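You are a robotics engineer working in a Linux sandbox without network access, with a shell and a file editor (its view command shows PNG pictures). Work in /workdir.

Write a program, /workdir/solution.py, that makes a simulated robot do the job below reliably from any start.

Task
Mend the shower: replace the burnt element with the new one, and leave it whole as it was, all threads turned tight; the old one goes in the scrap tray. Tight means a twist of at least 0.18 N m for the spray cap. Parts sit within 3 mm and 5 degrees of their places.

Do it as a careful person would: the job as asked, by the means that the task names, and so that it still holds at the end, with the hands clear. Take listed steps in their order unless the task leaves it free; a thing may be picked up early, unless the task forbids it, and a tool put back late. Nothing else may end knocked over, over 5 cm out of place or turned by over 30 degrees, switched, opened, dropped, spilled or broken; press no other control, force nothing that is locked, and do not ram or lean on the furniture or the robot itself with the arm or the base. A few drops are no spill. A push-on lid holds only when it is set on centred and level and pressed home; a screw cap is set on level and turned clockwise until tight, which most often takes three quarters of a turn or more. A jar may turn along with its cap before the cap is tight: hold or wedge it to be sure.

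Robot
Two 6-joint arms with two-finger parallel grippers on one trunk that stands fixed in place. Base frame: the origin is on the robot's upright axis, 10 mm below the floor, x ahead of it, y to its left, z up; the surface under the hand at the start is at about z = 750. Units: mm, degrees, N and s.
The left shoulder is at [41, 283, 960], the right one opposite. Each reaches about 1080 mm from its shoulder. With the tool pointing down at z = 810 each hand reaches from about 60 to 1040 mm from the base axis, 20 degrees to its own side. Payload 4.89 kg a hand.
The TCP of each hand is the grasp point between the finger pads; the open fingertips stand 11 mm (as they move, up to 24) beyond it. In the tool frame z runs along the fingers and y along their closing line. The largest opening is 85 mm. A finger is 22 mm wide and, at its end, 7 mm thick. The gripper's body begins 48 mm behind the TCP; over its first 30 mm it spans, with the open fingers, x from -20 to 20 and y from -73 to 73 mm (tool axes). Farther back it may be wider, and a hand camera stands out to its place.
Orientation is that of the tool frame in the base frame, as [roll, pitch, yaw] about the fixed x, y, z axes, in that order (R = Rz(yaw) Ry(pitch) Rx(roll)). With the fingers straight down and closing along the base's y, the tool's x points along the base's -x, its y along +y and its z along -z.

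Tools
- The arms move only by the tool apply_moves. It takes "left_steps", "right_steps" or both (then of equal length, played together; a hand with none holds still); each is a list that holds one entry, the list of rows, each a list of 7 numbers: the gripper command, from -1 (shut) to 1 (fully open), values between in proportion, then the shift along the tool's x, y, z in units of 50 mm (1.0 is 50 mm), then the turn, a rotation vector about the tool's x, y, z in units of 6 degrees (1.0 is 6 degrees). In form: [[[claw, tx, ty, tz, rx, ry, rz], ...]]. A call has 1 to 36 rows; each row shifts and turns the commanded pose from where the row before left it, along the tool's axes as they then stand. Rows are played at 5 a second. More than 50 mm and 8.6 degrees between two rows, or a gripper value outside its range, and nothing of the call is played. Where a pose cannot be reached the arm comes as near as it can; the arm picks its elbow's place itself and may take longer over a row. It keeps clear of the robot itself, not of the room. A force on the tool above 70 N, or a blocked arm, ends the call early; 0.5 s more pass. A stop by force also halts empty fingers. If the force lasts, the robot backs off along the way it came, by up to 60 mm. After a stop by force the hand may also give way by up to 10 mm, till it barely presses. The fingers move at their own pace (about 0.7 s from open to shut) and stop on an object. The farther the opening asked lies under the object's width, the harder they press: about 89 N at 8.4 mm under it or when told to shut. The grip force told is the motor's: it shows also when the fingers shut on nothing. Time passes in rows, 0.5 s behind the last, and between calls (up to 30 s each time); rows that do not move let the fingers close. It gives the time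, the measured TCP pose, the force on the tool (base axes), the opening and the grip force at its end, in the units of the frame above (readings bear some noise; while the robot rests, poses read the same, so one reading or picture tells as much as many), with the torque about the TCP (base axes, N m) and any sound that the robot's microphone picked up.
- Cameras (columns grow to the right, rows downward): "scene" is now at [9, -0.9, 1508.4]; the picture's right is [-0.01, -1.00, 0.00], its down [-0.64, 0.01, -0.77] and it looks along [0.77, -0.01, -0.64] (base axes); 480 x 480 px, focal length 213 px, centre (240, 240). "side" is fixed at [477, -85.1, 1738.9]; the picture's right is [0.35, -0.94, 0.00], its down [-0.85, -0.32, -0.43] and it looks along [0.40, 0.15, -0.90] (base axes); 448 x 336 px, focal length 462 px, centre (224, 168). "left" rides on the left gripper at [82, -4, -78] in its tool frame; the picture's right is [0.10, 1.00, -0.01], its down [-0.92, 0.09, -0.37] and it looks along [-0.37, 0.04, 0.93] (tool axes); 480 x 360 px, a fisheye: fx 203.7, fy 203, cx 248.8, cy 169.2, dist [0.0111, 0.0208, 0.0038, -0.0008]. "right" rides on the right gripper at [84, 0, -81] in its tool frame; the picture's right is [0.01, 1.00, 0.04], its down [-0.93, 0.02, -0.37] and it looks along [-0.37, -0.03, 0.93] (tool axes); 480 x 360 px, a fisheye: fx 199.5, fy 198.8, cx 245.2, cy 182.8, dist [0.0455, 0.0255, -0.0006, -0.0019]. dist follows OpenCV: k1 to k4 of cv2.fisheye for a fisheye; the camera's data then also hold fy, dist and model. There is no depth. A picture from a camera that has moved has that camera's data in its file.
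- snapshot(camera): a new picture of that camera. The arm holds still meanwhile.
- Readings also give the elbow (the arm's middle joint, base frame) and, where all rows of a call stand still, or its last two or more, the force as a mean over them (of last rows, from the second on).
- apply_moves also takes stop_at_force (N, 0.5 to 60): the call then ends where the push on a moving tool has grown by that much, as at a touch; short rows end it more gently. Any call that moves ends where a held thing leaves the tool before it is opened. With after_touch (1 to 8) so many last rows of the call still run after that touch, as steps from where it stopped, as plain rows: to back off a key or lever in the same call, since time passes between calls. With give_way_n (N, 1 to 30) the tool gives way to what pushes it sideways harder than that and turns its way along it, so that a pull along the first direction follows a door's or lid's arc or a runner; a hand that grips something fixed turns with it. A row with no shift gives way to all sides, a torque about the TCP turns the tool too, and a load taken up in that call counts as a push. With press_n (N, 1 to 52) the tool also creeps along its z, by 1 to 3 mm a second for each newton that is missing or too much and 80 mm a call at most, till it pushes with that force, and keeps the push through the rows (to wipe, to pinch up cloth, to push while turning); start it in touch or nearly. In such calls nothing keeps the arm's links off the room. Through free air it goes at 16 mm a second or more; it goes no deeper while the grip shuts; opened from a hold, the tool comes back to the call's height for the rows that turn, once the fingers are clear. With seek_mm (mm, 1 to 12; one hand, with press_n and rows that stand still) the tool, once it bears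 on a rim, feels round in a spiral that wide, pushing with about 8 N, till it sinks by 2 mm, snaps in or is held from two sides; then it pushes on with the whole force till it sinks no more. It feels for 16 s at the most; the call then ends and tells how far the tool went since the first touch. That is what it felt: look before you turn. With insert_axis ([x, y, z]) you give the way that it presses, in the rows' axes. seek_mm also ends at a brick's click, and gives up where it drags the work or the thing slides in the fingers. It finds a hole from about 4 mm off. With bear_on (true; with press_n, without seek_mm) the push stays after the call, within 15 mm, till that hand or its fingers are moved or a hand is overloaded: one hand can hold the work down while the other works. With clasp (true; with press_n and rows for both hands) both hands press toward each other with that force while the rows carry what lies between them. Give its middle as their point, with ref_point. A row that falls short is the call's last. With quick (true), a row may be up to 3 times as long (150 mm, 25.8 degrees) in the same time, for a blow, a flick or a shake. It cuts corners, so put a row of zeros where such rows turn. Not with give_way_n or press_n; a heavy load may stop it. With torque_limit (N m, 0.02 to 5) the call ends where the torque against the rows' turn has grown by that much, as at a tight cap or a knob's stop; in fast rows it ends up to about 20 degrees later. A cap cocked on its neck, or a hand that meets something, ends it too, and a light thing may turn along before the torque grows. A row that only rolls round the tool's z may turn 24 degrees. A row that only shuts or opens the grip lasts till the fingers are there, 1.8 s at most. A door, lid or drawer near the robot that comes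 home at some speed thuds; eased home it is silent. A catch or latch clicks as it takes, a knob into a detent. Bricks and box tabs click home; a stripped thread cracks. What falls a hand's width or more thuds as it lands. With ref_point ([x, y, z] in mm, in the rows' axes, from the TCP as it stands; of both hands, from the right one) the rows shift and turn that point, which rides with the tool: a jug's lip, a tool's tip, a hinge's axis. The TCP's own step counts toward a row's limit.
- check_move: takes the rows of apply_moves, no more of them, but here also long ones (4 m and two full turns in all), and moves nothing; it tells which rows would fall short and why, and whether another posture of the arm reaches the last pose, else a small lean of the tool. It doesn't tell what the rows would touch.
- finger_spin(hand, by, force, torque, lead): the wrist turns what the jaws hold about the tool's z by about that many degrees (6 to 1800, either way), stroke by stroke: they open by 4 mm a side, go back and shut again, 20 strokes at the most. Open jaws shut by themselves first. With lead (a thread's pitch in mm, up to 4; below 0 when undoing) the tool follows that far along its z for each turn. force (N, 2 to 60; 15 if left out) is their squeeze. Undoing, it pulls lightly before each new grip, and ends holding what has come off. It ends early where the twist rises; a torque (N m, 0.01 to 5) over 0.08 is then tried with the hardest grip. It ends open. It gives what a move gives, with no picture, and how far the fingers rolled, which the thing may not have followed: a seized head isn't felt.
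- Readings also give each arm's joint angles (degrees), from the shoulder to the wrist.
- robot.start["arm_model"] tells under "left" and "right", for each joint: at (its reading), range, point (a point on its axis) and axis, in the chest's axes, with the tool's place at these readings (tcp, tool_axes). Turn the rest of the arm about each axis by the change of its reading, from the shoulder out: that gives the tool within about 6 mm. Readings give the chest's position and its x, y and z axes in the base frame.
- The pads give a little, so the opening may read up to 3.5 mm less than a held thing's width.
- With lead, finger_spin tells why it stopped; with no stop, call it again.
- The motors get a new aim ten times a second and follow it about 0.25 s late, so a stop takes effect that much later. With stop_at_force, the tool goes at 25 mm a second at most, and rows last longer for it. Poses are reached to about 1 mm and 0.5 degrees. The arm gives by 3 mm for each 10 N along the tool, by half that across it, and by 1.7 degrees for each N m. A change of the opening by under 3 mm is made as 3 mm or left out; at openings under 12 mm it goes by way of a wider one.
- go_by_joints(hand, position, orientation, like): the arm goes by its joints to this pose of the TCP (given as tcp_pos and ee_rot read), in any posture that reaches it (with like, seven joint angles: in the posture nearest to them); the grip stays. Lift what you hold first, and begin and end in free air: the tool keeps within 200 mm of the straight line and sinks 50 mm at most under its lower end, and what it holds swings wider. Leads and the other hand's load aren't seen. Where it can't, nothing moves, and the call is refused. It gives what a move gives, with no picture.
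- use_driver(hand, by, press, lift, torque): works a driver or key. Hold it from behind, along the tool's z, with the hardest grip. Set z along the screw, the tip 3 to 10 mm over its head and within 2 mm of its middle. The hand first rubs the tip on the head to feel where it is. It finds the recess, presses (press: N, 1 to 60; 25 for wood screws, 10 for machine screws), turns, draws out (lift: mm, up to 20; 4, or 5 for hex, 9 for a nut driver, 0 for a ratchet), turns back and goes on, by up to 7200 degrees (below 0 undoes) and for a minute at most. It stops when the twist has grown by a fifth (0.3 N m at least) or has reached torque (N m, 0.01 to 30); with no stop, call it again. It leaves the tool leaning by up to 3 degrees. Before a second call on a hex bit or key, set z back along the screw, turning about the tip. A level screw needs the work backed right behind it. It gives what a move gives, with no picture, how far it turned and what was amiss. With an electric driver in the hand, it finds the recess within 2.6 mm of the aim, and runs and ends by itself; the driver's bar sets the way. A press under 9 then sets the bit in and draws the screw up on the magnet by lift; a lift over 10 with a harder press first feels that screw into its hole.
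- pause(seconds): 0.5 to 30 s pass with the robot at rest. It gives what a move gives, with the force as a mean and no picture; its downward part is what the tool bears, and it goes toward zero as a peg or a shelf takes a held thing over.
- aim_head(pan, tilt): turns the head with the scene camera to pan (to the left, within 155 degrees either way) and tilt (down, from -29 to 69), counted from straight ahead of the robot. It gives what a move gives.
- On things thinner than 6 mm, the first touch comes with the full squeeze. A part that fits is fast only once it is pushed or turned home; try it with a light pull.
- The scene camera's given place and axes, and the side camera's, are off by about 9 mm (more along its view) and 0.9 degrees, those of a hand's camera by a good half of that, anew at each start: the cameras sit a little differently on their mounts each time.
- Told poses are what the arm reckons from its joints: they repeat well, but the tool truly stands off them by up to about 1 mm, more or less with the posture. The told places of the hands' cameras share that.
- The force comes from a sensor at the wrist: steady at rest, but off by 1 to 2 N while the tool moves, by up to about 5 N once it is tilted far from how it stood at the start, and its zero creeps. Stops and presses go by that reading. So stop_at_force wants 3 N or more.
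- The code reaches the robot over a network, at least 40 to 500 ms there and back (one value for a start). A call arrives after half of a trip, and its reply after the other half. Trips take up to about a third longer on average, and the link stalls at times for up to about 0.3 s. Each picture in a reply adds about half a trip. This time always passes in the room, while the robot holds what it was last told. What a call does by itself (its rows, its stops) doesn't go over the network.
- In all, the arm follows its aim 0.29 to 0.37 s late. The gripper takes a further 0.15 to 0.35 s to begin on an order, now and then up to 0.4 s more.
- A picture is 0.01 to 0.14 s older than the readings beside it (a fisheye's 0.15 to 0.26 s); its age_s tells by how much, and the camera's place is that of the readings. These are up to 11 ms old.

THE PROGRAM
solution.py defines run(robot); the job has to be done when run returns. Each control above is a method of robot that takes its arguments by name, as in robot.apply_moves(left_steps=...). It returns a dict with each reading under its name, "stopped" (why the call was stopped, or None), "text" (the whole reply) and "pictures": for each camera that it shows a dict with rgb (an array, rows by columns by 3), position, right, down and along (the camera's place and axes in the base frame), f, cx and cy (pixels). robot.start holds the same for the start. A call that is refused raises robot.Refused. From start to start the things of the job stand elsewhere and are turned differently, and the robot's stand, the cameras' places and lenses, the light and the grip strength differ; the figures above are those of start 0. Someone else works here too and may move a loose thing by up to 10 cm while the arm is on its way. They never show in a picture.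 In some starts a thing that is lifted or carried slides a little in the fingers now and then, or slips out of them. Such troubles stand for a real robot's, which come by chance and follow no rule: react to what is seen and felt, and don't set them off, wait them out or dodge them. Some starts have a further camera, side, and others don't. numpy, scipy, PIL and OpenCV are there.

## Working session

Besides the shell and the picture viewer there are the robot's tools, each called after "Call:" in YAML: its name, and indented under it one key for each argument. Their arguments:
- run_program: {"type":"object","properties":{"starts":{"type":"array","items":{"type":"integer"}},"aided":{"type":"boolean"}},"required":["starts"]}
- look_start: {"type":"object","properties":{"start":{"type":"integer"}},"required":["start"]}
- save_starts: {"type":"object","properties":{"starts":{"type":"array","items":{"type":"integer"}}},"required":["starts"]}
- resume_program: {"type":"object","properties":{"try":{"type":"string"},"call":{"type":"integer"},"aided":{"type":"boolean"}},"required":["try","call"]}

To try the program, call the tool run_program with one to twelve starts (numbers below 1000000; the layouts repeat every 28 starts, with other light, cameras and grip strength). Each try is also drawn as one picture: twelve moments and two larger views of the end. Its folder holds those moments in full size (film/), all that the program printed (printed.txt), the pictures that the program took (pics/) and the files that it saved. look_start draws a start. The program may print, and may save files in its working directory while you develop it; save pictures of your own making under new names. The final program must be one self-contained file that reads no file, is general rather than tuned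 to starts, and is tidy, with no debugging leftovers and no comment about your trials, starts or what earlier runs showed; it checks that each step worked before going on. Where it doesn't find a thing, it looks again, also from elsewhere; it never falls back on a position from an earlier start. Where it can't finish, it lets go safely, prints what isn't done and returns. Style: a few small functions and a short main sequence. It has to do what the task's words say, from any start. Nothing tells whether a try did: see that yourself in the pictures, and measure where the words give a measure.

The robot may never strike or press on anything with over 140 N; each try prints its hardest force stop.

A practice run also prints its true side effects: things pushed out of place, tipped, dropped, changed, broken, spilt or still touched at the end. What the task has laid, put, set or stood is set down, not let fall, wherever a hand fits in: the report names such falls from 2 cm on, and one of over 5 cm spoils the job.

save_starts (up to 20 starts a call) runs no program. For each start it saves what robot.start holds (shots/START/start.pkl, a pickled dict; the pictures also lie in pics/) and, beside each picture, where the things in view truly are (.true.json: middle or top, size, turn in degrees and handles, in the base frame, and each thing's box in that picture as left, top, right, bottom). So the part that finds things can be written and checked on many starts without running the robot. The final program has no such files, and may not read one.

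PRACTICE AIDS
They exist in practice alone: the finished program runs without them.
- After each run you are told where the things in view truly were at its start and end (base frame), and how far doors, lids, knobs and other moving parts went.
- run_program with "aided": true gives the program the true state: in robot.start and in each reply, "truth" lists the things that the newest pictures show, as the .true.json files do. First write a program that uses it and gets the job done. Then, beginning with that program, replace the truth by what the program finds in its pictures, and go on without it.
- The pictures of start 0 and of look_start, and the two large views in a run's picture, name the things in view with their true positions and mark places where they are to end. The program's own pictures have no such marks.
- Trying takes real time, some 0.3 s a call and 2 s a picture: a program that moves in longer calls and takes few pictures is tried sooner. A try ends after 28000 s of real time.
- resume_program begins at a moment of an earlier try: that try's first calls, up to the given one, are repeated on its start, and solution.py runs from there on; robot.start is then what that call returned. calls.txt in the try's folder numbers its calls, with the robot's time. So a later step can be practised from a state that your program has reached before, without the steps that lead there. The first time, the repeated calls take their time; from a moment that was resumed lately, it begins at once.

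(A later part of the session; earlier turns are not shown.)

View /workdir/v/ends_048.png

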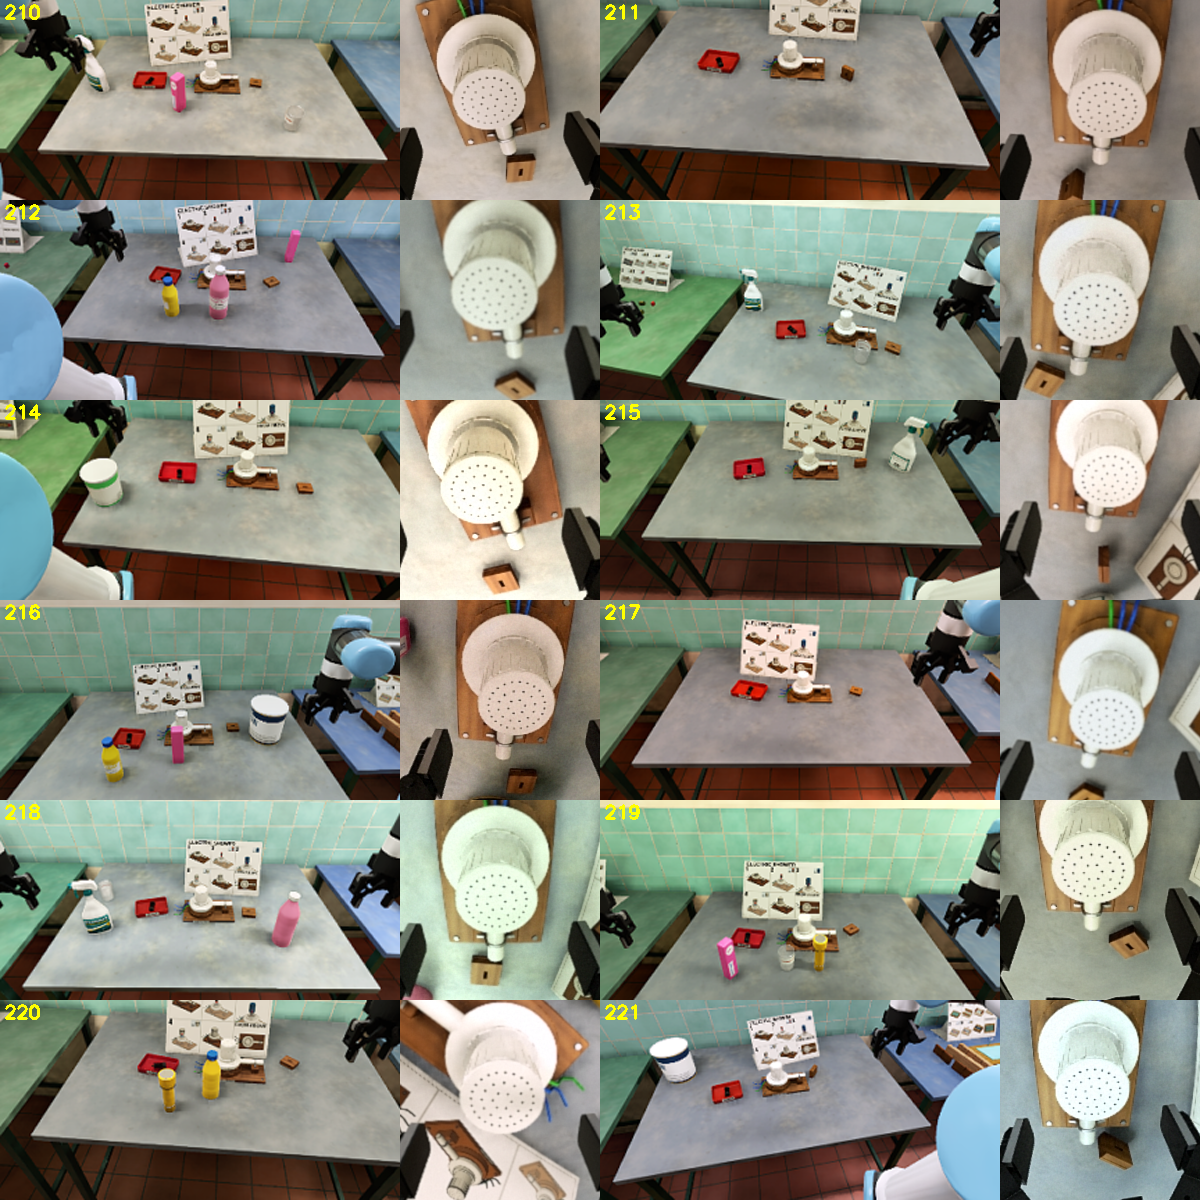

